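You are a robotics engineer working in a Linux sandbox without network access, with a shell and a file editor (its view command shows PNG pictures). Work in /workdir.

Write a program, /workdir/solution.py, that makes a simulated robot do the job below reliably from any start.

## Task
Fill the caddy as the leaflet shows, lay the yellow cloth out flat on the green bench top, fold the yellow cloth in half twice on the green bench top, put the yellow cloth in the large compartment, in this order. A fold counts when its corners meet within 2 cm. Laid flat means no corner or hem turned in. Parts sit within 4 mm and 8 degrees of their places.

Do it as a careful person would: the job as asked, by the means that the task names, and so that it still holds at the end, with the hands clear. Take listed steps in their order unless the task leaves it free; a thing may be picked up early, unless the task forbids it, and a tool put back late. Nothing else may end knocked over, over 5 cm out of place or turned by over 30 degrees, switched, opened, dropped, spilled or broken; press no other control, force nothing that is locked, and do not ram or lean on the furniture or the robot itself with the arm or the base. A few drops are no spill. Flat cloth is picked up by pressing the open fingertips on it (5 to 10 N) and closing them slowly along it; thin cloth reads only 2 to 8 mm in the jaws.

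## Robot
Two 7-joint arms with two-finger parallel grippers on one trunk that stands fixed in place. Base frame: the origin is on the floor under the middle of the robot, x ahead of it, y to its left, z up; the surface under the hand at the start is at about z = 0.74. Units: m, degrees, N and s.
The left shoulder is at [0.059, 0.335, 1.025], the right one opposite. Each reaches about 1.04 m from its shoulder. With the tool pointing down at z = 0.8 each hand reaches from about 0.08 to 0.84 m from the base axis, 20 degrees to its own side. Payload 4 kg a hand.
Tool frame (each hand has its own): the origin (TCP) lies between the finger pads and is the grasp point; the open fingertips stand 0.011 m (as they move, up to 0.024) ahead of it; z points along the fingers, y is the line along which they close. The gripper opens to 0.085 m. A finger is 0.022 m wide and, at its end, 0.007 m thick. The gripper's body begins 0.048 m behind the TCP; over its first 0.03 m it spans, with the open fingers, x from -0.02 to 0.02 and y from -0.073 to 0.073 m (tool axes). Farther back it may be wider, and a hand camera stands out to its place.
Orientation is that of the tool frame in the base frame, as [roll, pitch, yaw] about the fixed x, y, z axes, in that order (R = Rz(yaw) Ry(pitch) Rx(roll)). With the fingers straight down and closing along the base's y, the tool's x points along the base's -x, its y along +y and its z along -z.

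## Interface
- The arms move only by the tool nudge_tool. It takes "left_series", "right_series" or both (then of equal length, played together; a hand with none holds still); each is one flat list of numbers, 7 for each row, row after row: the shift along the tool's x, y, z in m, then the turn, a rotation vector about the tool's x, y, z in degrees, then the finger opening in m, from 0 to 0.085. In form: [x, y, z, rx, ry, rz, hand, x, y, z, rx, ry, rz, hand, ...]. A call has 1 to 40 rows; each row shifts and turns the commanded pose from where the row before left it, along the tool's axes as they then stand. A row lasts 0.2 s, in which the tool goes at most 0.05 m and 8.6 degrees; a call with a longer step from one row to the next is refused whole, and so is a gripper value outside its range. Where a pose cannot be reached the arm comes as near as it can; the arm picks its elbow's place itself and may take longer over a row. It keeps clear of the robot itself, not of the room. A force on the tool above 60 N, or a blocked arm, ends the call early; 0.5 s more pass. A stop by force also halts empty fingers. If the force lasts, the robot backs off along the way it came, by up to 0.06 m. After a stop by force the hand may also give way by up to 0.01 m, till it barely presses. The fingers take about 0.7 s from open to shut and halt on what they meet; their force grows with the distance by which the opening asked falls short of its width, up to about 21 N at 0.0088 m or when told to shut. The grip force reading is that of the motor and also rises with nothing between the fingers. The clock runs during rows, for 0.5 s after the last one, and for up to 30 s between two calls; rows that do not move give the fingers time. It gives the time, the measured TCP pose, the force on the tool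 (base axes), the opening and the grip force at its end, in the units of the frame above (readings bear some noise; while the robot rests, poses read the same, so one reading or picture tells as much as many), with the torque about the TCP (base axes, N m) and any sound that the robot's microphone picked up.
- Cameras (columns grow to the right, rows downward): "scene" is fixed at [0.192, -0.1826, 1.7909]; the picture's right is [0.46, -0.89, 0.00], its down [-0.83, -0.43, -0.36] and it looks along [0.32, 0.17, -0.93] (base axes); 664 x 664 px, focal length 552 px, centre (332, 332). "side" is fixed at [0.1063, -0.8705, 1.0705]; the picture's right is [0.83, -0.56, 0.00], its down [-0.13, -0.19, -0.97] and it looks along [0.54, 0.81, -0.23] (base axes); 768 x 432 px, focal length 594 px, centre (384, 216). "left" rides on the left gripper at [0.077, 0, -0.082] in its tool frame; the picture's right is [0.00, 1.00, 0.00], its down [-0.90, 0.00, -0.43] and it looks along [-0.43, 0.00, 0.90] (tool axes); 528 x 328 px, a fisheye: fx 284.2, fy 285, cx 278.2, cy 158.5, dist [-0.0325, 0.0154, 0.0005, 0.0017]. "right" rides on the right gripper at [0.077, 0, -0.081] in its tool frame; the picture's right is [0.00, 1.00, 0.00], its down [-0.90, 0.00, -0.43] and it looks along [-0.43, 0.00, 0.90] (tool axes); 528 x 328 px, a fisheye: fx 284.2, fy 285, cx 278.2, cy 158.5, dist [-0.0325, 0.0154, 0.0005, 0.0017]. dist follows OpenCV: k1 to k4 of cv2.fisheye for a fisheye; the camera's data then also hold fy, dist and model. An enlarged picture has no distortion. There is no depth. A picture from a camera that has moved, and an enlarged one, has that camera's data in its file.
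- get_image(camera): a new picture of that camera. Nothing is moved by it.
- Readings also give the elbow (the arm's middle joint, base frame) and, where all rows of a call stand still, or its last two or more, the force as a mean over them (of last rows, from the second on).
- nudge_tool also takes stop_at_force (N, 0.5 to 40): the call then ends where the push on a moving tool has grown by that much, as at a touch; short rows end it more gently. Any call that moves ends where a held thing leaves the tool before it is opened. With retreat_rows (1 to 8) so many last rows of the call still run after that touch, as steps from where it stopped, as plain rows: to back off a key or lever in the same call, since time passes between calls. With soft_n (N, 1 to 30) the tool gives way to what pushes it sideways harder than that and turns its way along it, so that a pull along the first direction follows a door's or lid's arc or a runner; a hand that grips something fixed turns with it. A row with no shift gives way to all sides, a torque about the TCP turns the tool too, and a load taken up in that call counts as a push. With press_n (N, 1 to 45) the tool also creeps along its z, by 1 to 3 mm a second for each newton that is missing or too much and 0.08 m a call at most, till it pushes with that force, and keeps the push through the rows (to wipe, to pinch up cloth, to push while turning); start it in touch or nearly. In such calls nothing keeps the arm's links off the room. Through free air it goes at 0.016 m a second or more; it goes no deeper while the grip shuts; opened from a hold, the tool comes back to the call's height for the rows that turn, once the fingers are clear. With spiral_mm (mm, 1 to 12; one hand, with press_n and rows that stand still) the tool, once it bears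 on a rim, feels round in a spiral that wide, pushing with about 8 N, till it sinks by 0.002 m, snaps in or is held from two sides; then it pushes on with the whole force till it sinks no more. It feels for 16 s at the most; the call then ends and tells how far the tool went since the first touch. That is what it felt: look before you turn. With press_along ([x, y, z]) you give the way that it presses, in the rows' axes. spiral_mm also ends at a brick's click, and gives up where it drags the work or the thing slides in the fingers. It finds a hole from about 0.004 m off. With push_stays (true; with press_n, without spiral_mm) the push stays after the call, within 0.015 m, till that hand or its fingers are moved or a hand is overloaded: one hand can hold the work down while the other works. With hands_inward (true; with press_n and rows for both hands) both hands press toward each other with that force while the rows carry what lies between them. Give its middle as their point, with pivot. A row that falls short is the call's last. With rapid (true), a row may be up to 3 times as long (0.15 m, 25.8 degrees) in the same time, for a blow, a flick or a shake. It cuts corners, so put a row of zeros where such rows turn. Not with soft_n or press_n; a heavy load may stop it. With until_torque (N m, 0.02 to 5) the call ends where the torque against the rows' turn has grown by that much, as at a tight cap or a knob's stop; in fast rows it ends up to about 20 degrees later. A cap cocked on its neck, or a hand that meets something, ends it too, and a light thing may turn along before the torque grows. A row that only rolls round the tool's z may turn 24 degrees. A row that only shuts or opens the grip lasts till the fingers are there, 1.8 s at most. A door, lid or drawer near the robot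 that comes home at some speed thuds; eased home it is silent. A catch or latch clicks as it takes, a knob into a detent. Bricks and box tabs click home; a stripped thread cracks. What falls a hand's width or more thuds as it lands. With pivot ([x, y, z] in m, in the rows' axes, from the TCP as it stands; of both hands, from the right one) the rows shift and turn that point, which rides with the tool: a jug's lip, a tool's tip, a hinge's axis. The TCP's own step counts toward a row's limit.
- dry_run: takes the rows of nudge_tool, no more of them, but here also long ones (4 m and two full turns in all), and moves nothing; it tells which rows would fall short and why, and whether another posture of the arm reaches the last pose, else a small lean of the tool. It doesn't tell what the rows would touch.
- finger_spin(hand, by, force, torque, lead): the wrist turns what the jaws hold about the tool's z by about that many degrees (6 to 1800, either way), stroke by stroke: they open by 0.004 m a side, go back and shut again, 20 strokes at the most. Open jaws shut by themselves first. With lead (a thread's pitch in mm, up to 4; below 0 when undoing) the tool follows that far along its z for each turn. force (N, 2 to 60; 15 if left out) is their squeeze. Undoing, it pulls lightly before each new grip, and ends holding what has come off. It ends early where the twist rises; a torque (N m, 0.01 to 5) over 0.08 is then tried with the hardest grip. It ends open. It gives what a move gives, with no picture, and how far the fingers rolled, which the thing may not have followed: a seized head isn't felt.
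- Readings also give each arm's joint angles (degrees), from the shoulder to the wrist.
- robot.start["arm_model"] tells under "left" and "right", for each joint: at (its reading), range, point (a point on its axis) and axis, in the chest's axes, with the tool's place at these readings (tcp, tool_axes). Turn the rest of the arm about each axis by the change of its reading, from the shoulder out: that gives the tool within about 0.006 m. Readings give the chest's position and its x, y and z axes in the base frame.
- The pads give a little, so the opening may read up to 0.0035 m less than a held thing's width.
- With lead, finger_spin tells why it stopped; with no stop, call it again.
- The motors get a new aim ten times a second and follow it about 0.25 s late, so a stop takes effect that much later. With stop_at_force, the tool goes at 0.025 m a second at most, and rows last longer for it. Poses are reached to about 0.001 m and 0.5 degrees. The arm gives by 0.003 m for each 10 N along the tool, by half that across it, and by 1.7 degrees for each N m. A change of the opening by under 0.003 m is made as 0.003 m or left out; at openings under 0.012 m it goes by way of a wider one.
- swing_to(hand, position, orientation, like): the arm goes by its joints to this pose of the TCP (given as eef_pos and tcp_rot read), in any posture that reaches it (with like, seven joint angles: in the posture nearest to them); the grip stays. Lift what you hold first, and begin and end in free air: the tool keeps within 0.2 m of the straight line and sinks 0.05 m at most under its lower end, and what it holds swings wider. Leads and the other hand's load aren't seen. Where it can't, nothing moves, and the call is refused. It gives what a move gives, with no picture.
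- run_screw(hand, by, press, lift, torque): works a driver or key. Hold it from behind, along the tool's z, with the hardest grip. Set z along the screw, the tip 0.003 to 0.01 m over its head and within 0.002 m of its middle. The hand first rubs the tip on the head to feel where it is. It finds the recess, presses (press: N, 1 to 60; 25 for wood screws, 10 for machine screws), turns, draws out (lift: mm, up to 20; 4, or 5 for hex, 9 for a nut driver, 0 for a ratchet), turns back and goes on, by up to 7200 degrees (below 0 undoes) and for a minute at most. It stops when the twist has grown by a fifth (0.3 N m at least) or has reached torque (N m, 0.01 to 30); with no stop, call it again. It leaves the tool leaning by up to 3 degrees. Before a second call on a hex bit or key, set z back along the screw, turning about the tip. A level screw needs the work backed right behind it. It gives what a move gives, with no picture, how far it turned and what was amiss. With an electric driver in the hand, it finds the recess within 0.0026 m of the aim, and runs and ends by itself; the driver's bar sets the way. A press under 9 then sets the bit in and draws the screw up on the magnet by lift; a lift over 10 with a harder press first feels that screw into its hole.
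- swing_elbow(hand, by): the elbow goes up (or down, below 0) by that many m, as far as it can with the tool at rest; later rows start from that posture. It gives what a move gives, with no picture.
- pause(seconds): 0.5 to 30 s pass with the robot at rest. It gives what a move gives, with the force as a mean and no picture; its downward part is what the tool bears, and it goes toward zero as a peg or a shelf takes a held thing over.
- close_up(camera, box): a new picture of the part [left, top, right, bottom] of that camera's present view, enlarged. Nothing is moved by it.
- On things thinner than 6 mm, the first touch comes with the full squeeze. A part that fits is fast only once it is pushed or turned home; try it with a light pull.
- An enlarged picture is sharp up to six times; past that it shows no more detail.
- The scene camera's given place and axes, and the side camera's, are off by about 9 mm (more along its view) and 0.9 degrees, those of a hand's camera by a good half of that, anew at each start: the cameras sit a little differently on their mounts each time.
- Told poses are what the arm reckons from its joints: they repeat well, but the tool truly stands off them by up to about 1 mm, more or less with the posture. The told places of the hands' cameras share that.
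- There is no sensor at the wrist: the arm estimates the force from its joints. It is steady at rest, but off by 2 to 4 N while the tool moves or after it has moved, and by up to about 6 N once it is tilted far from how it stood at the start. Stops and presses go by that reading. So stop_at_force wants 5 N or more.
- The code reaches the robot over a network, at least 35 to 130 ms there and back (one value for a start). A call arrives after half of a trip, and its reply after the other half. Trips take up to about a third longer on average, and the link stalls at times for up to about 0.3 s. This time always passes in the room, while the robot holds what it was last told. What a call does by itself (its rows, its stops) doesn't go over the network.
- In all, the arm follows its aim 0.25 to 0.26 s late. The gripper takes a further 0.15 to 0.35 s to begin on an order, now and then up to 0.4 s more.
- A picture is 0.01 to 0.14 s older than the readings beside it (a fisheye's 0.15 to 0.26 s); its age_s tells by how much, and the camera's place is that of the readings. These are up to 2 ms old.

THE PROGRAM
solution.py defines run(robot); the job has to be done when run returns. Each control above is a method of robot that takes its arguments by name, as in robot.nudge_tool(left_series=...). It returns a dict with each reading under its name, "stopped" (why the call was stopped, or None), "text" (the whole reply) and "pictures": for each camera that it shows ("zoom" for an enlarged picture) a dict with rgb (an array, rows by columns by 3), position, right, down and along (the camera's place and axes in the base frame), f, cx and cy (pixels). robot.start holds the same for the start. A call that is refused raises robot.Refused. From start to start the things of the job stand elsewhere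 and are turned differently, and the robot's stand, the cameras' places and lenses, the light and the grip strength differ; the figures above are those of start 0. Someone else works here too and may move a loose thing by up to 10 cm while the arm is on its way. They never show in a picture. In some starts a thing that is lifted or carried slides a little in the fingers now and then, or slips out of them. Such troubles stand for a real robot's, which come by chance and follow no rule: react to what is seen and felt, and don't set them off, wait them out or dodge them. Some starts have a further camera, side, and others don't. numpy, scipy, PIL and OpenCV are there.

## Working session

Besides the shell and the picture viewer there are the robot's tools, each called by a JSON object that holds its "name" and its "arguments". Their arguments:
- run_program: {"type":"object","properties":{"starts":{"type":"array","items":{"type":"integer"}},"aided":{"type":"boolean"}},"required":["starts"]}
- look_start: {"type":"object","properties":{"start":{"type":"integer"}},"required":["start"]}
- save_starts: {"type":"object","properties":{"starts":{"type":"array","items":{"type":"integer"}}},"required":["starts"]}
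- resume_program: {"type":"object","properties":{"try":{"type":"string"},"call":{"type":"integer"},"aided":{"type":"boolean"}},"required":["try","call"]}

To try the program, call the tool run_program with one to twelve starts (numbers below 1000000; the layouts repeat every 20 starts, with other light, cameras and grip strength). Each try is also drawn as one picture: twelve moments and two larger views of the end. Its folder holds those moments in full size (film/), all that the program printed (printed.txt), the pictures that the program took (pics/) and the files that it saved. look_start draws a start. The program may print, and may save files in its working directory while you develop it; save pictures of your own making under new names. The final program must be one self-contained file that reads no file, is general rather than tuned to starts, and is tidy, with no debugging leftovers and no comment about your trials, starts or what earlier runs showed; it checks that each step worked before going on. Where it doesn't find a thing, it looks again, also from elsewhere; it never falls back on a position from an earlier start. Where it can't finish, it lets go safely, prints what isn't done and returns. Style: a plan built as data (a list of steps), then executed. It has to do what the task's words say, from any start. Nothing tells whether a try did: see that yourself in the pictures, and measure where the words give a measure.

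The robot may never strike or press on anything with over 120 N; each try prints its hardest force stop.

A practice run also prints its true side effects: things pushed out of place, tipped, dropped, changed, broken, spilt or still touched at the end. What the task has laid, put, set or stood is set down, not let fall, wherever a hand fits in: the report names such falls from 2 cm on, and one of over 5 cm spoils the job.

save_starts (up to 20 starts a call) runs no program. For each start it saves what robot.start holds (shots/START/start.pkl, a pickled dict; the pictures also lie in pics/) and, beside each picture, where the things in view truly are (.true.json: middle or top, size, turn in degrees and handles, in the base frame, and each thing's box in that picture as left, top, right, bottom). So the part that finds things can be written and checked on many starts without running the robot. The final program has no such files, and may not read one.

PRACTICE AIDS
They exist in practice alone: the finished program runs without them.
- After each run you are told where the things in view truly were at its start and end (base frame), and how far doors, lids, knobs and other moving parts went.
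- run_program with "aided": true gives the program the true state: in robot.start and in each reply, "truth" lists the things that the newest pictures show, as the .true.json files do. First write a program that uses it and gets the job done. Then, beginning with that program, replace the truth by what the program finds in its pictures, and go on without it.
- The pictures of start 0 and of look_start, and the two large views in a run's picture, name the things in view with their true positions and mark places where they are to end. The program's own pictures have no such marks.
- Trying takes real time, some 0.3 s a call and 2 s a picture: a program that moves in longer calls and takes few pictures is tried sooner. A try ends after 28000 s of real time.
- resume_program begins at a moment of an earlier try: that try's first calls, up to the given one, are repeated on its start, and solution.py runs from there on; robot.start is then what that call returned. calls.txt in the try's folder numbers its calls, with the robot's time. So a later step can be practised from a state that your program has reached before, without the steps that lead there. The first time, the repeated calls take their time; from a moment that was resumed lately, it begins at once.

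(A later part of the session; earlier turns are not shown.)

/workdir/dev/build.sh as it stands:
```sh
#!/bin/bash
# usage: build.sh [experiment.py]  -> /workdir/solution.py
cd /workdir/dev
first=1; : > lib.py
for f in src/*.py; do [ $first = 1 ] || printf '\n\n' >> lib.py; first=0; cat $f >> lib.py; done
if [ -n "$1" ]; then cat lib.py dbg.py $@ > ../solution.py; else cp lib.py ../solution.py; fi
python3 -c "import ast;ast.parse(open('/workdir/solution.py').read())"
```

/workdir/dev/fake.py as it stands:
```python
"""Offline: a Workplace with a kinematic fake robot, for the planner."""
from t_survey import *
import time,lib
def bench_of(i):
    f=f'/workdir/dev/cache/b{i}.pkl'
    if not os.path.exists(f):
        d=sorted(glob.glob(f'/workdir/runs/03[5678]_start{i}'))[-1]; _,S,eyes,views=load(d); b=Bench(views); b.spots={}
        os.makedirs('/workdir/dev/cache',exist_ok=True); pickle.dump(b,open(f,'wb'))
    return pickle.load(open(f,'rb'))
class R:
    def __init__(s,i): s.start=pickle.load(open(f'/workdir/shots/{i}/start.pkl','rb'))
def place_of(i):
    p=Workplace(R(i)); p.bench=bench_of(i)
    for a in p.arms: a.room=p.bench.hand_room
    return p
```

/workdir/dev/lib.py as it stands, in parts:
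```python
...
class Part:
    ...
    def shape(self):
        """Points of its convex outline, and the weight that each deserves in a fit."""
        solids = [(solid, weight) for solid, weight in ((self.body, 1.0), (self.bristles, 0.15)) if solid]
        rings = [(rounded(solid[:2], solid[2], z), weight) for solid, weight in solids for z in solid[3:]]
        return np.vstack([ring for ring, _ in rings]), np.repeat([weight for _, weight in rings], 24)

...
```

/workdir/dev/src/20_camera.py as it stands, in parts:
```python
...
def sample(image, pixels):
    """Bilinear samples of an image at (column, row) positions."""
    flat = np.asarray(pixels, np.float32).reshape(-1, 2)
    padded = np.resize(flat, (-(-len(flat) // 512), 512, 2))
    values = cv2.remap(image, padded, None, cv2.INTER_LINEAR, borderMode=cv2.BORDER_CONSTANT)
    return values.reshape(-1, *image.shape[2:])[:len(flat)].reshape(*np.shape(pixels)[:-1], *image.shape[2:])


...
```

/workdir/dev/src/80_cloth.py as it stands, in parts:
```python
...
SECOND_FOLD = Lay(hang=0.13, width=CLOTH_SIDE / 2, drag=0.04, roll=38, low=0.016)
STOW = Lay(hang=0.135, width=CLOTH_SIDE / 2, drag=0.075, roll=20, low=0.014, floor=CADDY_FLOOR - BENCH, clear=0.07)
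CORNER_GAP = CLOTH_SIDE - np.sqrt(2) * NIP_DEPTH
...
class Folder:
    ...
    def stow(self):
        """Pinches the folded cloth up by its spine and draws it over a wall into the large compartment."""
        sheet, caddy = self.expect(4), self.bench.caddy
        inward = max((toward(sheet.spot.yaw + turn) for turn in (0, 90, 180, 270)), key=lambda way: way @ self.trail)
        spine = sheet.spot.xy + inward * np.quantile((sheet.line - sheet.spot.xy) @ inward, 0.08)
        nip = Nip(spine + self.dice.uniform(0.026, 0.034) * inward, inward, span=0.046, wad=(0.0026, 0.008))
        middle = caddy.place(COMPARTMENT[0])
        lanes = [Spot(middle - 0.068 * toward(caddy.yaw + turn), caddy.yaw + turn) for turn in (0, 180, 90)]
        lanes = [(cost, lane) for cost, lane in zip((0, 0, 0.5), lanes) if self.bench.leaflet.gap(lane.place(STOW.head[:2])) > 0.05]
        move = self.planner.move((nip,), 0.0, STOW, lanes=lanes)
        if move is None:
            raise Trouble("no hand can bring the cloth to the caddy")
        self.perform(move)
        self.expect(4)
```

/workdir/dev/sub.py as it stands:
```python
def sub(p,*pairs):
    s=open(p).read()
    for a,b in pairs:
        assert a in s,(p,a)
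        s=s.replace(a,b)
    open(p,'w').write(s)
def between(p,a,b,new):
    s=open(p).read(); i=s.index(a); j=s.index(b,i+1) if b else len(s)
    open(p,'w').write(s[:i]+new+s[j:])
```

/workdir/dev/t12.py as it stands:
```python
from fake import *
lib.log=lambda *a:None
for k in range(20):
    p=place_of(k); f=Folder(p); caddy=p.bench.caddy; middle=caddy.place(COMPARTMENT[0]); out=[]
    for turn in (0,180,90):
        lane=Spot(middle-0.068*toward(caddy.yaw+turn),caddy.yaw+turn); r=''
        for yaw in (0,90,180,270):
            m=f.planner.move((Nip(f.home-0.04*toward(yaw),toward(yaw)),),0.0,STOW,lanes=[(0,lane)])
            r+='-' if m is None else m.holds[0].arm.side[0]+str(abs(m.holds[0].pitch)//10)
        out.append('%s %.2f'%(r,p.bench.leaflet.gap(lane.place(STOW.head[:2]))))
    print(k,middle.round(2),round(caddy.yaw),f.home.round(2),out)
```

```bash
cd /workdir/dev; python3 - <<'E'
from sub import *
sub('src/20_camera.py',("[:len(flat)].reshape(*np.shape(pixels)[:-1], *image.shape[2:])","[:len(flat)].reshape(np.shape(pixels)[:-1] + image.shape[2:])"))
E
./build.sh empty.py; time python3 t12.py
```

```text
0 [ 0.54 -0.35] 97 [0.55 0.05] ['r0r0r0r0 0.29', 'r0r0r0r0 0.31', 'r0r0r0r0 0.42']
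1 [ 0.56 -0.17] 343 [0.5  0.19] ['r0r0l1l1 0.06', 'r0r0r0r0 0.31', 'r0r0r0r1 0.13']
2 [ 0.37 -0.22] 64 [0.44 0.12] ['r1r1r1r1 0.22', 'r0r0r0l0 0.37', 'r0r0r0r0 0.41']
3 [ 0.49 -0.35] 158 [0.5  0.12] ['r0r0r0r0 0.39', 'r0r0r0r0 0.18', 'r0r0r0r0 0.37']
4 [ 0.58 -0.3 ] 252 [0.51 0.08] ['r0r0r0r0 0.30', 'r0r0r0r0 0.12', 'r0r0r0r0 0.13']
5 [ 0.45 -0.57] 214 [0.47 0.07] ['r0r0r0r0 0.37', 'r0r0r0r0 0.09', 'r0r0r0r0 0.25']
6 [ 0.64 -0.33] 356 [0.55 0.05] ['r0r0r0r0 0.01', '---- 0.29', 'r0r0r0r0 0.13']
7 [ 0.62 -0.1 ] 9 [0.55 0.23] ['r0r0l1l1 0.05', '---- 0.34', 'r0r0r2- 0.21']
8 [ 0.49 -0.17] 326 [0.44 0.21] ['r0l0l0l0 0.07', 'r0r0r0r0 0.30', 'r0r0r0r0 0.10']
9 [ 0.49 -0.28] 147 [0.5  0.19] ['r0r0r0r0 0.40', 'r0r0r1r1 0.26', 'r0r0r0r0 0.43']
10 [ 0.61 -0.38] 106 [0.55 0.08] ['r0r0r0r0 0.19', 'r0r0r0r0 0.39', 'r1r1r1r1 0.37']
11 [ 0.42 -0.5 ] 65 [0.42 0.05] ['r0r0r0r0 0.17', 'r0r0r0r0 0.45', 'r0r0r0r0 0.36']
12 [ 0.66 -0.33] 169 [0.6  0.14] ['---- 0.40', 'r0r0-r1 0.30', 'r0r0-r1 0.45']
13 [ 0.59 -0.2 ] 353 [0.52 0.14] ['r0r0r1r0 0.01', 'r1r1r1- 0.29', 'r0r0r0r0 0.14']
14 [ 0.61 -0.3 ] 242 [0.55 0.12] ['r0r0r0r0 0.38', 'r0r0r0r0 0.14', 'r0r0r1r0 0.23']
15 [ 0.69 -0.44] 275 [0.6  0.05] ['r0r0r1r0 0.33', 'r0r0r1r0 0.12', 'r0r0r1r0 0.15']
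16 [ 0.55 -0.19] 15 [0.5  0.14] ['r0r0r0r0 0.07', 'r0r0r0r0 0.35', 'r0r0r0r0 0.24']
17 [ 0.49 -0.36] 200 [0.5  0.12] ['r0r0r0r0 0.48', 'r0r0r0r0 0.22', 'r0r0r0r0 0.41']
18 [ 0.43 -0.44] 122 [0.5  0.05] ['r0r0r0r0 0.38', 'r0r0r0r0 0.33', 'r0r0r0r0 0.46']
19 [ 0.57 -0.34] 327 [0.5  0.05] ['r0r0r0r0 0.23', 'r0r0r0r0 0.33', 'r0r0r0r0 0.12']
real	0m15.720s
user	0m15.216s
sys	0m0.384s
```

```bash
cd /workdir/dev; sed -i 's/drag=0.075, roll=20, low=0.014/drag=0.075, roll=13, low=0.013/; s/lane.place(STOW.head\[:2\])) > 0.05/lane.place(STOW.head[:2])) > 0.035/' src/80_cloth.py; ./build.sh empty.py
```

```text
(no output)
```

{"name": "run_program", "arguments": {"starts": [40,41,42,43,44,45,46,47,48,49,50,51], "aided": true}}

```text
start 40: the program ran to its end; ended at 247 s after 138 calls; force stops 0; side effects: none; picture: runs/065_start40/film.png
truly, at the start (base frame, m): wooden caddy middle [0.602, -0.34, 0.755], turned 97.0 degrees; divider middle [0.385, 0.171, 0.758], turned -89.0 degrees; cream shoe brush middle [0.63, -0.097, 0.759], turned 122.0 degrees; black shoe brush middle [0.472, 0.231, 0.759], turned -76.0 degrees; round dauber middle [0.569, 0.365, 0.758], turned 64.0 degrees; red wax tin middle [0.533, 0.113, 0.752], turned -120.0 degrees; yellow cloth middle [0.663, 0.229, 0.763], its own corners [[0.652, 0.242, 0.741], [0.665, 0.139, 0.741], [0.658, 0.328, 0.757], [0.635, 0.34, 0.741]], 21% lying open; green bench top top [0.68, -0.1, 0.74], turned -90.0 degrees; large compartment top [0.544, -0.348, 0.746], turned 97.0 degrees
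truly, at the end (base frame, m): wooden caddy middle [0.593, -0.341, 0.755], turned 97.0 degrees; divider middle [0.645, -0.334, 0.764], turned -83.0 degrees; cream shoe brush middle [0.686, -0.36, 0.765], turned 98.0 degrees; black shoe brush middle [0.736, -0.353, 0.765], turned -83.0 degrees; round dauber middle [0.595, 0.168, 0.758], turned 107.0 degrees; red wax tin middle [0.533, 0.113, 0.752], turned -120.0 degrees; yellow cloth middle [0.663, 0.229, 0.762], its own corners [[0.652, 0.242, 0.741], [0.667, 0.14, 0.741], [0.658, 0.328, 0.757], [0.635, 0.34, 0.741]], 21% lying open; green bench top top [0.68, -0.1, 0.74], turned -90.0 degrees; large compartment top [0.534, -0.349, 0.746], turned 97.0 degrees
black brush: it slipped out of the fingers
dauber: it slipped out of the fingers
Stopped: no hand can bring the dauber to its place. Not done: put the dauber in its place; put the red tin in its place; lay the cloth out flat; fold the cloth in half; fold the cloth in half again; put the cloth in the large compartment; take the hands clear

start 41: the program ran to its end; ended at 465 s after 236 calls; force stops 0; side effects: none; picture: runs/065_start41/film.png
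truly, at the start (base frame, m): wooden caddy middle [0.545, -0.225, 0.755], turned -17.0 degrees; divider middle [0.344, 0.277, 0.758], turned -97.0 degrees; cream shoe brush middle [0.54, 0.05, 0.759], turned 87.0 degrees; black shoe brush middle [0.375, 0.109, 0.759], turned 164.0 degrees; round dauber middle [0.487, 0.207, 0.758], turned 11.0 degrees; red wax tin middle [0.355, 0.504, 0.752], turned -139.0 degrees; yellow cloth middle [0.608, 0.293, 0.762], its own corners [[0.59, 0.291, 0.741], [0.63, 0.202, 0.742], [0.544, 0.363, 0.753], [0.584, 0.399, 0.742]], 18% lying open; green bench top top [0.63, 0.0, 0.74], turned -90.0 degrees; large compartment top [0.562, -0.168, 0.746], turned -17.0 degrees
truly, at the end (base frame, m): wooden caddy middle [0.544, -0.233, 0.755], turned -17.0 degrees; divider middle [0.53, -0.283, 0.764], turned 163.0 degrees; cream shoe brush middle [0.49, -0.309, 0.765], turned -17.0 degrees; black shoe brush middle [0.475, -0.357, 0.765], turned 163.0 degrees; round dauber middle [0.584, -0.338, 0.764], turned -32.0 degrees; red wax tin middle [0.568, -0.385, 0.758], turned 115.0 degrees; yellow cloth middle [0.571, 0.3, 0.75], its own corners [[0.476, 0.282, 0.75], [0.604, 0.341, 0.777], [0.588, 0.185, 0.741], [0.601, 0.153, 0.747]], 43% lying open; green bench top top [0.63, 0.0, 0.74], turned -90.0 degrees; large compartment top [0.561, -0.176, 0.746], turned -17.0 degrees; shoe care set leaflet middle [0.824, 0.038, 0.873], turned -88.0 degrees
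divider: it did not go home
divider: it did not go home
cream brush: it is not where it was
cloth: it is not where it was
cloth: it is not where it was

start 42: the program ran to its end; ended at 398 s after 192 calls; force stops 0; side effects: none; picture: runs/065_start42/film.png
truly, at the start (base frame, m): wooden caddy middle [0.426, -0.245, 0.755], turned 64.0 degrees; divider middle [0.369, 0.212, 0.758], turned -70.0 degrees; cream shoe brush middle [0.225, 0.081, 0.759], turned -91.0 degrees; black shoe brush middle [0.323, 0.056, 0.759], turned -178.0 degrees; round dauber middle [0.47, 0.406, 0.758], turned -27.0 degrees; red wax tin middle [0.275, 0.501, 0.752], turned 153.0 degrees; yellow cloth middle [0.497, 0.269, 0.757], its own corners [[0.524, 0.267, 0.741], [0.511, 0.145, 0.746], [0.447, 0.297, 0.753], [0.546, 0.389, 0.741]], 22% lying open; green bench top top [0.53, 0.0, 0.74], turned -90.0 degrees; large compartment top [0.373, -0.219, 0.746], turned 64.0 degrees; shoe care set leaflet middle [0.753, -0.013, 0.873], turned -91.0 degrees
truly, at the end (base frame, m): wooden caddy middle [0.429, -0.245, 0.755], turned 64.0 degrees; divider middle [0.477, -0.267, 0.764], turned -116.0 degrees; cream shoe brush middle [0.496, -0.311, 0.765], turned -116.0 degrees; black shoe brush middle [0.543, -0.334, 0.765], turned 64.0 degrees; round dauber middle [0.54, -0.223, 0.764], turned -26.0 degrees; red wax tin middle [0.587, -0.246, 0.758], turned 84.0 degrees; yellow cloth middle [0.394, 0.382, 0.748], its own corners [[0.488, 0.485, 0.741], [0.509, 0.458, 0.741], [0.445, 0.245, 0.743], [0.356, 0.228, 0.741]], 41% lying open; green bench top top [0.53, 0.0, 0.74], turned -90.0 degrees; large compartment top [0.376, -0.22, 0.746], turned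 64.0 degrees
black brush: it is not where it was

start 43: the program ran to its end; ended at 176 s after 111 calls; force stops 0; side effects: none; picture: runs/065_start43/film.png
truly, at the start (base frame, m): wooden caddy middle [0.516, -0.3, 0.755], turned 158.0 degrees; divider middle [0.319, 0.284, 0.758], turned -90.0 degrees; cream shoe brush middle [0.546, 0.038, 0.759], turned 131.0 degrees; black shoe brush middle [0.368, -0.038, 0.759], turned -179.0 degrees; round dauber middle [0.454, 0.315, 0.758], turned 78.0 degrees; red wax tin middle [0.361, 0.136, 0.752], turned -157.0 degrees; yellow cloth middle [0.606, 0.237, 0.759], its own corners [[0.608, 0.243, 0.741], [0.596, 0.123, 0.744], [0.642, 0.345, 0.762], [0.615, 0.353, 0.742]], 22% lying open; green bench top top [0.63, 0.0, 0.74], turned -90.0 degrees; large compartment top [0.494, -0.354, 0.746], turned 158.0 degrees; shoe care set leaflet middle [0.835, -0.066, 0.873], turned -88.0 degrees
truly, at the end (base frame, m): wooden caddy middle [0.515, -0.303, 0.755], turned 158.0 degrees; divider middle [0.536, -0.255, 0.764], turned 158.0 degrees; cream shoe brush middle [0.603, 0.086, 0.757], turned 131.0 degrees; black shoe brush middle [0.368, -0.038, 0.759], turned -179.0 degrees; round dauber middle [0.454, 0.315, 0.758], turned 78.0 degrees; red wax tin middle [0.361, 0.136, 0.752], turned -157.0 degrees; yellow cloth middle [0.606, 0.237, 0.759], its own corners [[0.608, 0.243, 0.741], [0.596, 0.123, 0.744], [0.642, 0.345, 0.762], [0.615, 0.353, 0.742]], 22% lying open; green bench top top [0.63, 0.0, 0.74], turned -90.0 degrees; large compartment top [0.492, -0.358, 0.746], turned 158.0 degrees; shoe care set leaflet middle [0.835, -0.066, 0.873], turned -88.0 degrees
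cream brush: it slipped out of the fingers
cream brush: the fingers did not get hold of it
cream brush: the fingers did not get hold of it
cream brush: the fingers did not get hold of it
Stopped: the cream brush does not stand as it should. Not done: put the cream brush in its place; put the black brush in its place; put the dauber in its place; put the red tin in its place; lay the cloth out flat; fold the cloth in half; fold the cloth in half again; put the cloth in the large compartment; take the hands clear

start 44: the program ran to its end; ended at 319 s after 167 calls; force stops 0; side effects: none; picture: runs/065_start44/film.png
truly, at the start (base frame, m): wooden caddy middle [0.527, -0.278, 0.755], turned -108.0 degrees; divider middle [0.335, 0.296, 0.758], turned -75.0 degrees; cream shoe brush middle [0.571, 0.109, 0.759], turned -140.0 degrees; black shoe brush middle [0.465, -0.034, 0.759], turned -154.0 degrees; round dauber middle [0.42, 0.352, 0.758], turned 33.0 degrees; red wax tin middle [0.488, 0.202, 0.752], turned 8.0 degrees; yellow cloth middle [0.638, 0.288, 0.759], its own corners [[0.618, 0.305, 0.741], [0.627, 0.179, 0.743], [0.754, 0.353, 0.749], [0.637, 0.409, 0.742]], 24% lying open; green bench top top [0.63, 0.0, 0.74], turned -90.0 degrees; large compartment top [0.583, -0.297, 0.746], turned -108.0 degrees
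truly, at the end (base frame, m): wooden caddy middle [0.526, -0.277, 0.755], turned -108.0 degrees; divider middle [0.478, -0.26, 0.764], turned -108.0 degrees; cream shoe brush middle [0.452, -0.221, 0.765], turned -108.0 degrees; black shoe brush middle [0.403, -0.204, 0.765], turned -109.0 degrees; round dauber middle [0.422, -0.314, 0.764], turned 47.0 degrees; red wax tin middle [0.373, -0.298, 0.758], turned -22.0 degrees; yellow cloth middle [0.547, 0.137, 0.749], its own corners [[0.504, 0.238, 0.741], [0.473, -0.023, 0.746], [0.478, 0.18, 0.743], [0.609, 0.301, 0.743]], 38% lying open; green bench top top [0.63, 0.0, 0.74], turned -90.0 degrees; large compartment top [0.582, -0.296, 0.746], turned -108.0 degrees
dauber: it is not where it was

start 45: the program ran to its end; ended at 411 s after 206 calls; force stops 0; side effects: none; picture: runs/065_start45/film.png
truly, at the start (base frame, m): wooden caddy middle [0.418, -0.523, 0.755], turned -146.0 degrees; divider middle [0.271, 0.152, 0.758], turned -96.0 degrees; cream shoe brush middle [0.409, -0.051, 0.759], turned 18.0 degrees; black shoe brush middle [0.399, 0.128, 0.759], turned 69.0 degrees; round dauber middle [0.237, -0.037, 0.758], turned 106.0 degrees; red wax tin middle [0.269, 0.315, 0.752], turned 5.0 degrees; yellow cloth middle [0.506, 0.152, 0.761], its own corners [[0.505, 0.169, 0.741], [0.49, 0.051, 0.743], [0.631, 0.133, 0.741], [0.509, 0.293, 0.742]], 28% lying open; green bench top top [0.53, -0.15, 0.74], turned -90.0 degrees; large compartment top [0.451, -0.571, 0.746], turned -146.0 degrees; shoe care set leaflet middle [0.748, -0.258, 0.873], turned -91.0 degrees
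truly, at the end (base frame, m): wooden caddy middle [0.418, -0.52, 0.755], turned -146.0 degrees; divider middle [0.39, -0.477, 0.764], turned -146.0 degrees; cream shoe brush middle [0.394, -0.429, 0.765], turned 34.0 degrees; black shoe brush middle [0.365, -0.388, 0.765], turned -146.0 degrees; round dauber middle [0.311, -0.486, 0.764], turned -10.0 degrees; red wax tin middle [0.284, -0.444, 0.758], turned -63.0 degrees; yellow cloth middle [0.506, 0.152, 0.761], its own corners [[0.505, 0.169, 0.741], [0.49, 0.051, 0.743], [0.631, 0.133, 0.741], [0.509, 0.293, 0.742]], 28% lying open; green bench top top [0.53, -0.15, 0.74], turned -90.0 degrees; large compartment top [0.452, -0.569, 0.746], turned -146.0 degrees; shoe care set leaflet middle [0.748, -0.258, 0.873], turned -91.0 degrees
cloth: it is not where it was
cloth: it is not where it was
cloth: it is not where it was
cloth: it is not where it was
cloth: it is not where it was
cloth: it is not where it was
cloth: it is not where it was
cloth: it is not where it was
cloth: it is not where it was
cloth: it is not where it was
cloth: it is not where it was
cloth: it is not where it was
cloth: it is not where it was
cloth: it is not where it was
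Stopped: the cloth does not come to lie flat. Not done: lay the cloth out flat; fold the cloth in half; fold the cloth in half again; put the cloth in the large compartment; take the hands clear

start 46: the program ran to its end; ended at 398 s after 211 calls; force stops 0; side effects: none; picture: runs/065_start46/film.png
truly, at the start (base frame, m): wooden caddy middle [0.641, -0.393, 0.755], turned -4.0 degrees; divider middle [0.452, 0.17, 0.758], turned -109.0 degrees; cream shoe brush middle [0.583, 0.347, 0.759], turned -99.0 degrees; black shoe brush middle [0.701, -0.064, 0.759], turned -90.0 degrees; round dauber middle [0.623, 0.014, 0.758], turned 81.0 degrees; red wax tin middle [0.419, 0.379, 0.752], turned 139.0 degrees; yellow cloth middle [0.674, 0.166, 0.763], its own corners [[0.662, 0.178, 0.741], [0.679, 0.072, 0.742], [0.612, 0.201, 0.741], [0.651, 0.269, 0.742]], 19% lying open; green bench top top [0.68, -0.1, 0.74], turned -90.0 degrees; large compartment top [0.646, -0.334, 0.746], turned -4.0 degrees
truly, at the end (base frame, m): wooden caddy middle [0.64, -0.392, 0.755], turned -5.0 degrees; divider middle [0.637, -0.444, 0.764], turned 176.0 degrees; cream shoe brush middle [0.604, -0.477, 0.765], turned 176.0 degrees; black shoe brush middle [0.6, -0.53, 0.765], turned 175.0 degrees; round dauber middle [0.7, -0.485, 0.764], turned 52.0 degrees; red wax tin middle [0.697, -0.535, 0.758], turned 57.0 degrees; yellow cloth middle [0.565, 0.058, 0.75], its own corners [[0.542, 0.168, 0.741], [0.642, 0.178, 0.741], [0.468, 0.087, 0.741], [0.468, -0.021, 0.743]], 36% lying open; green bench top top [0.68, -0.1, 0.74], turned -90.0 degrees; large compartment top [0.645, -0.333, 0.746], turned -5.0 degrees
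cloth: it is not where it was
cloth: it is not where it was
cloth: it is not where it was
cloth: it is not where it was

start 47: the program ran to its end; ended at 494 s after 245 calls; force stops 0; side effects: none; picture: runs/065_start47/film.png
truly, at the start (base frame, m): wooden caddy middle [0.634, -0.155, 0.755], turned 9.0 degrees; divider middle [0.409, 0.334, 0.758], turned -89.0 degrees; cream shoe brush middle [0.526, 0.324, 0.759], turned -16.0 degrees; black shoe brush middle [0.636, 0.492, 0.759], turned 177.0 degrees; round dauber middle [0.547, 0.156, 0.758], turned -104.0 degrees; red wax tin middle [0.359, 0.349, 0.752], turned 160.0 degrees; yellow cloth middle [0.661, 0.291, 0.762], its own corners [[0.645, 0.314, 0.741], [0.663, 0.199, 0.742], [0.606, 0.305, 0.756], [0.615, 0.393, 0.741]], 19% lying open; green bench top top [0.68, 0.05, 0.74], turned -90.0 degrees; large compartment top [0.625, -0.097, 0.746], turned 9.0 degrees; shoe care set leaflet middle [0.913, -0.028, 0.873], turned -89.0 degrees
truly, at the end (base frame, m): wooden caddy middle [0.635, -0.153, 0.755], turned 9.0 degrees; divider middle [0.643, -0.204, 0.764], turned 9.0 degrees; cream shoe brush middle [0.62, -0.247, 0.765], turned -171.0 degrees; black shoe brush middle [0.628, -0.297, 0.765], turned 9.0 degrees; round dauber middle [0.717, -0.23, 0.764], turned -124.0 degrees; red wax tin middle [0.723, -0.28, 0.758], turned 142.0 degrees; yellow cloth middle [0.436, 0.423, 0.743], its own corners [[0.462, 0.564, 0.741], [0.529, 0.558, 0.761], [0.536, 0.277, 0.741], [0.468, 0.274, 0.741]], 59% lying open; green bench top top [0.68, 0.05, 0.74], turned -90.0 degrees; large compartment top [0.626, -0.095, 0.746], turned 9.0 degrees
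black brush: it is not where it was
black brush: it did not go home

start 48: the program ran to its end; ended at 317 s after 167 calls; force stops 0; side effects: none; picture: runs/065_start48/film.png
truly, at the start (base frame, m): wooden caddy middle [0.454, -0.221, 0.755], turned -34.0 degrees; divider middle [0.306, 0.201, 0.758], turned -70.0 degrees; cream shoe brush middle [0.483, 0.067, 0.759], turned -59.0 degrees; black shoe brush middle [0.39, 0.103, 0.759], turned 93.0 degrees; round dauber middle [0.381, 0.452, 0.758], turned 146.0 degrees; red wax tin middle [0.56, 0.465, 0.752], turned -69.0 degrees; yellow cloth middle [0.538, 0.288, 0.759], its own corners [[0.518, 0.305, 0.741], [0.527, 0.179, 0.743], [0.654, 0.353, 0.749], [0.537, 0.409, 0.742]], 24% lying open; green bench top top [0.53, 0.0, 0.74], turned -90.0 degrees; large compartment top [0.486, -0.172, 0.746], turned -34.0 degrees; shoe care set leaflet middle [0.759, 0.0, 0.873], turned -90.0 degrees
truly, at the end (base frame, m): wooden caddy middle [0.457, -0.217, 0.755], turned -34.0 degrees; divider middle [0.428, -0.261, 0.764], turned -34.0 degrees; cream shoe brush middle [0.383, -0.274, 0.765], turned -34.0 degrees; black shoe brush middle [0.354, -0.316, 0.765], turned 146.0 degrees; round dauber middle [0.5, -0.159, 0.764], turned 112.0 degrees; red wax tin middle [0.56, 0.465, 0.752], turned -69.0 degrees; yellow cloth middle [0.538, 0.288, 0.759], its own corners [[0.518, 0.305, 0.741], [0.527, 0.179, 0.743], [0.654, 0.353, 0.749], [0.537, 0.409, 0.742]], 24% lying open; green bench top top [0.53, 0.0, 0.74], turned -90.0 degrees; large compartment top [0.49, -0.168, 0.746], turned -34.0 degrees
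cream brush: it did not go home
dauber: it slipped out of the fingers
Stopped: the dauber is not in sight. Not done: put the dauber in its place; put the red tin in its place; lay the cloth out flat; fold the cloth in half; fold the cloth in half again; put the cloth in the large compartment; take the hands clear

start 49: the program ran to its end; ended at 460 s after 250 calls; force stops 0; side effects: none; picture: runs/065_start49/film.png
truly, at the start (base frame, m): wooden caddy middle [0.527, -0.234, 0.755], turned 147.0 degrees; divider middle [0.389, 0.277, 0.758], turned -109.0 degrees; cream shoe brush middle [0.551, 0.116, 0.759], turned 174.0 degrees; black shoe brush middle [0.48, 0.384, 0.759], turned -89.0 degrees; round dauber middle [0.349, 0.03, 0.758], turned 6.0 degrees; red wax tin middle [0.516, 0.484, 0.752], turned 22.0 degrees; yellow cloth middle [0.638, 0.288, 0.759], its own corners [[0.618, 0.305, 0.741], [0.627, 0.179, 0.743], [0.753, 0.353, 0.749], [0.637, 0.41, 0.742]], 24% lying open; green bench top top [0.63, 0.0, 0.74], turned -90.0 degrees; large compartment top [0.495, -0.284, 0.746], turned 147.0 degrees; shoe care set leaflet middle [0.86, 0.053, 0.873], turned -92.0 degrees
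truly, at the end (base frame, m): wooden caddy middle [0.521, -0.238, 0.755], turned 147.0 degrees; divider middle [0.549, -0.194, 0.764], turned 147.0 degrees; cream shoe brush middle [0.595, -0.178, 0.765], turned 147.0 degrees; black shoe brush middle [0.621, -0.136, 0.765], turned 147.0 degrees; round dauber middle [0.513, -0.127, 0.764], turned -32.0 degrees; red wax tin middle [0.54, -0.085, 0.758], turned -45.0 degrees; yellow cloth middle [0.638, 0.288, 0.759], its own corners [[0.618, 0.305, 0.741], [0.627, 0.179, 0.743], [0.753, 0.353, 0.749], [0.637, 0.41, 0.742]], 24% lying open; green bench top top [0.63, 0.0, 0.74], turned -90.0 degrees; large compartment top [0.489, -0.287, 0.746], turned 147.0 degrees; shoe care set leaflet middle [0.86, 0.053, 0.873], turned -92.0 degrees
black brush: it is not where it was
black brush: it did not go home
cloth: it is not where it was
cloth: it is not where it was
cloth: it is not where it was
cloth: it is not where it was
cloth: it is not where it was
cloth: it is not where it was
cloth: it is not where it was
cloth: it is not where it was
cloth: it is not where it was
cloth: it is not where it was
cloth: it is not where it was
cloth: it is not where it was
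cloth: it is not where it was
cloth: it is not where it was
Stopped: the cloth does not come to lie flat. Not done: lay the cloth out flat; fold the cloth in half; fold the cloth in half again; put the cloth in the large compartment; take the hands clear

start 50: the program ran to its end; ended at 720 s after 363 calls; force stops 0; side effects: none; picture: runs/065_start50/film.png
truly, at the start (base frame, m): wooden caddy middle [0.669, -0.366, 0.755], turned 106.0 degrees; divider middle [0.5, 0.29, 0.758], turned -91.0 degrees; cream shoe brush middle [0.653, 0.084, 0.759], turned -56.0 degrees; black shoe brush middle [0.427, 0.089, 0.759], turned 68.0 degrees; round dauber middle [0.449, 0.325, 0.758], turned -161.0 degrees; red wax tin middle [0.375, 0.386, 0.752], turned -176.0 degrees; yellow cloth middle [0.633, 0.39, 0.76], its own corners [[0.624, 0.398, 0.741], [0.639, 0.264, 0.742], [0.581, 0.394, 0.755], [0.59, 0.495, 0.741]], 23% lying open; green bench top top [0.68, 0.05, 0.74], turned -90.0 degrees; large compartment top [0.612, -0.382, 0.746], turned 106.0 degrees; shoe care set leaflet middle [0.86, 0.042, 0.873], turned -102.0 degrees
truly, at the end (base frame, m): wooden caddy middle [0.659, -0.37, 0.755], turned 105.0 degrees; divider middle [0.71, -0.356, 0.764], turned -74.0 degrees; cream shoe brush middle [0.753, -0.376, 0.765], turned 106.0 degrees; black shoe brush middle [0.802, -0.361, 0.765], turned 106.0 degrees; round dauber middle [0.728, -0.281, 0.764], turned 121.0 degrees; red wax tin middle [0.778, -0.266, 0.758], turned 108.0 degrees; yellow cloth middle [0.557, 0.057, 0.752], its own corners [[0.484, 0.111, 0.741], [0.623, 0.209, 0.756], [0.663, 0.054, 0.743], [0.495, -0.059, 0.741]], 45% lying open; green bench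 top top [0.68, 0.05, 0.74], turned -90.0 degrees; large compartment top [0.603, -0.385, 0.746], turned 105.0 degrees; shoe care set leaflet middle [0.86, 0.042, 0.873], turned -102.0 degrees
divider: it slipped out of the fingers
black brush: it did not go home
black brush: it slipped out of the fingers
red tin: it is not where it was
cloth: it is not where it was
cloth: it is not where it was
cloth: it is not where it was
cloth: it is not where it was
cloth: it is not where it was
cloth: it is not where it was
cloth: it is not where it was
cloth: it is not where it was
cloth: it is not where it was
cloth: it is not where it was
cloth: it is not where it was
cloth: it is not where it was
cloth: it is not where it was
Stopped: the cloth does not come to lie flat. Not done: lay the cloth out flat; fold the cloth in half; fold the cloth in half again; put the cloth in the large compartment; take the hands clear

start 51: the program ran to its end; ended at 229 s after 119 calls; force stops 0; side effects: none; picture: runs/065_start51/film.png
truly, at the start (base frame, m): wooden caddy middle [0.471, -0.528, 0.755], turned 65.0 degrees; divider middle [0.266, 0.101, 0.758], turned -99.0 degrees; cream shoe brush middle [0.426, -0.169, 0.759], turned -79.0 degrees; black shoe brush middle [0.305, -0.064, 0.759], turned -12.0 degrees; round dauber middle [0.44, 0.214, 0.758], turned 63.0 degrees; red wax tin middle [0.48, 0.025, 0.752], turned -126.0 degrees; yellow cloth middle [0.55, 0.234, 0.76], its own corners [[0.534, 0.249, 0.741], [0.546, 0.14, 0.742], [0.53, 0.33, 0.76], [0.524, 0.332, 0.741]], 19% lying open; green bench top top [0.53, -0.1, 0.74], turned -90.0 degrees; large compartment top [0.417, -0.503, 0.746], turned 65.0 degrees; shoe care set leaflet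 middle [0.723, -0.061, 0.873], turned -99.0 degrees
truly, at the end (base frame, m): wooden caddy middle [0.467, -0.526, 0.755], turned 66.0 degrees; divider middle [0.515, -0.546, 0.764], turned -114.0 degrees; cream shoe brush middle [0.536, -0.59, 0.765], turned -114.0 degrees; black shoe brush middle [0.583, -0.611, 0.765], turned -114.0 degrees; round dauber middle [0.521, -0.184, 0.757], turned 2.0 degrees; red wax tin middle [0.48, 0.025, 0.752], turned -126.0 degrees; yellow cloth middle [0.55, 0.234, 0.76], its own corners [[0.534, 0.249, 0.741], [0.546, 0.14, 0.742], [0.53, 0.33, 0.76], [0.524, 0.332, 0.741]], 19% lying open; green bench top top [0.53, -0.1, 0.74], turned -90.0 degrees; large compartment top [0.413, -0.501, 0.746], turned 66.0 degrees; shoe care set leaflet middle [0.723, -0.061, 0.873], turned -99.0 degrees
dauber: it slipped out of the fingers
Stopped: the dauber does not stand as it should. Not done: put the dauber in its place; put the red tin in its place; lay the cloth out flat; fold the cloth in half; fold the cloth in half again; put the cloth in the large compartment; take the hands clear
```

```bash
cd /workdir; ls dev/src; wc -l dev/src/*.py; for s in 41 42 44 46 47; do echo == $s; tail -n 14 runs/065_start$s/log.txt; done
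```

```text
10_motion.py
20_camera.py
30_sight.py
40_things.py
50_workplace.py
60_filling.py
70_sheet.py
75_holds.py
80_cloth.py
90_plan.py
  425 dev/src/10_motion.py
   81 dev/src/20_camera.py
  201 dev/src/30_sight.py
  244 dev/src/40_things.py
   80 dev/src/50_workplace.py
  312 dev/src/60_filling.py
   96 dev/src/70_sheet.py
  208 dev/src/75_holds.py
  278 dev/src/80_cloth.py
   70 dev/src/90_plan.py
 1995 total
== 41
  File "solution.py", line 1984, in carry_out
    return step.act(job)
           ~~~~~~~~^^^^^
  File "solution.py", line 1968, in <lambda>
    LAY_FLAT = Step("lay the cloth out flat", lambda job: job.folder.spread())
                                                          ~~~~~~~~~~~~~~~~~^^
  File "solution.py", line 1890, in spread
    if stuck or sheet.cover < 0.33 or not self.hang_out(sheet):
                                          ~~~~~~~~~~~~~^^^^^^^
  File "solution.py", line 1847, in hang_out
    log('pair',round(worth,2),'hem'*(gap==0))
                              ~~~~~^^~~~~~~~
TypeError: can't multiply sequence by non-int of type 'numpy.bool'

== 42
  File "solution.py", line 1984, in carry_out
    return step.act(job)
           ~~~~~~~~^^^^^
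  File "solution.py", line 1968, in <lambda>
    LAY_FLAT = Step("lay the cloth out flat", lambda job: job.folder.spread())
                                                          ~~~~~~~~~~~~~~~~~^^
  File "solution.py", line 1890, in spread
    if stuck or sheet.cover < 0.33 or not self.hang_out(sheet):
                                          ~~~~~~~~~~~~~^^^^^^^
  File "solution.py", line 1847, in hang_out
    log('pair',round(worth,2),'hem'*(gap==0))
                              ~~~~~^^~~~~~~~
TypeError: can't multiply sequence by non-int of type 'numpy.bool'

== 44
  File "solution.py", line 1984, in carry_out
    return step.act(job)
           ~~~~~~~~^^^^^
  File "solution.py", line 1968, in <lambda>
    LAY_FLAT = Step("lay the cloth out flat", lambda job: job.folder.spread())
                                                          ~~~~~~~~~~~~~~~~~^^
  File "solution.py", line 1890, in spread
    if stuck or sheet.cover < 0.33 or not self.hang_out(sheet):
                                          ~~~~~~~~~~~~~^^^^^^^
  File "solution.py", line 1847, in hang_out
    log('pair',round(worth,2),'hem'*(gap==0))
                              ~~~~~^^~~~~~~~
TypeError: can't multiply sequence by non-int of type 'numpy.bool'

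== 46
  File "solution.py", line 1984, in carry_out
    return step.act(job)
           ~~~~~~~~^^^^^
  File "solution.py", line 1968, in <lambda>
    LAY_FLAT = Step("lay the cloth out flat", lambda job: job.folder.spread())
                                                          ~~~~~~~~~~~~~~~~~^^
  File "solution.py", line 1890, in spread
    if stuck or sheet.cover < 0.33 or not self.hang_out(sheet):
                                          ~~~~~~~~~~~~~^^^^^^^
  File "solution.py", line 1847, in hang_out
    log('pair',round(worth,2),'hem'*(gap==0))
                              ~~~~~^^~~~~~~~
TypeError: can't multiply sequence by non-int of type 'numpy.bool'

== 47
  File "solution.py", line 1984, in carry_out
    return step.act(job)
           ~~~~~~~~^^^^^
  File "solution.py", line 1968, in <lambda>
    LAY_FLAT = Step("lay the cloth out flat", lambda job: job.folder.spread())
                                                          ~~~~~~~~~~~~~~~~~^^
  File "solution.py", line 1890, in spread
    if stuck or sheet.cover < 0.33 or not self.hang_out(sheet):
                                          ~~~~~~~~~~~~~^^^^^^^
  File "solution.py", line 1847, in hang_out
    log('pair',round(worth,2),'hem'*(gap==0))
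                              ~~~~~^^~~~~~~~
TypeError: can't multiply sequence by non-int of type 'numpy.bool'
```

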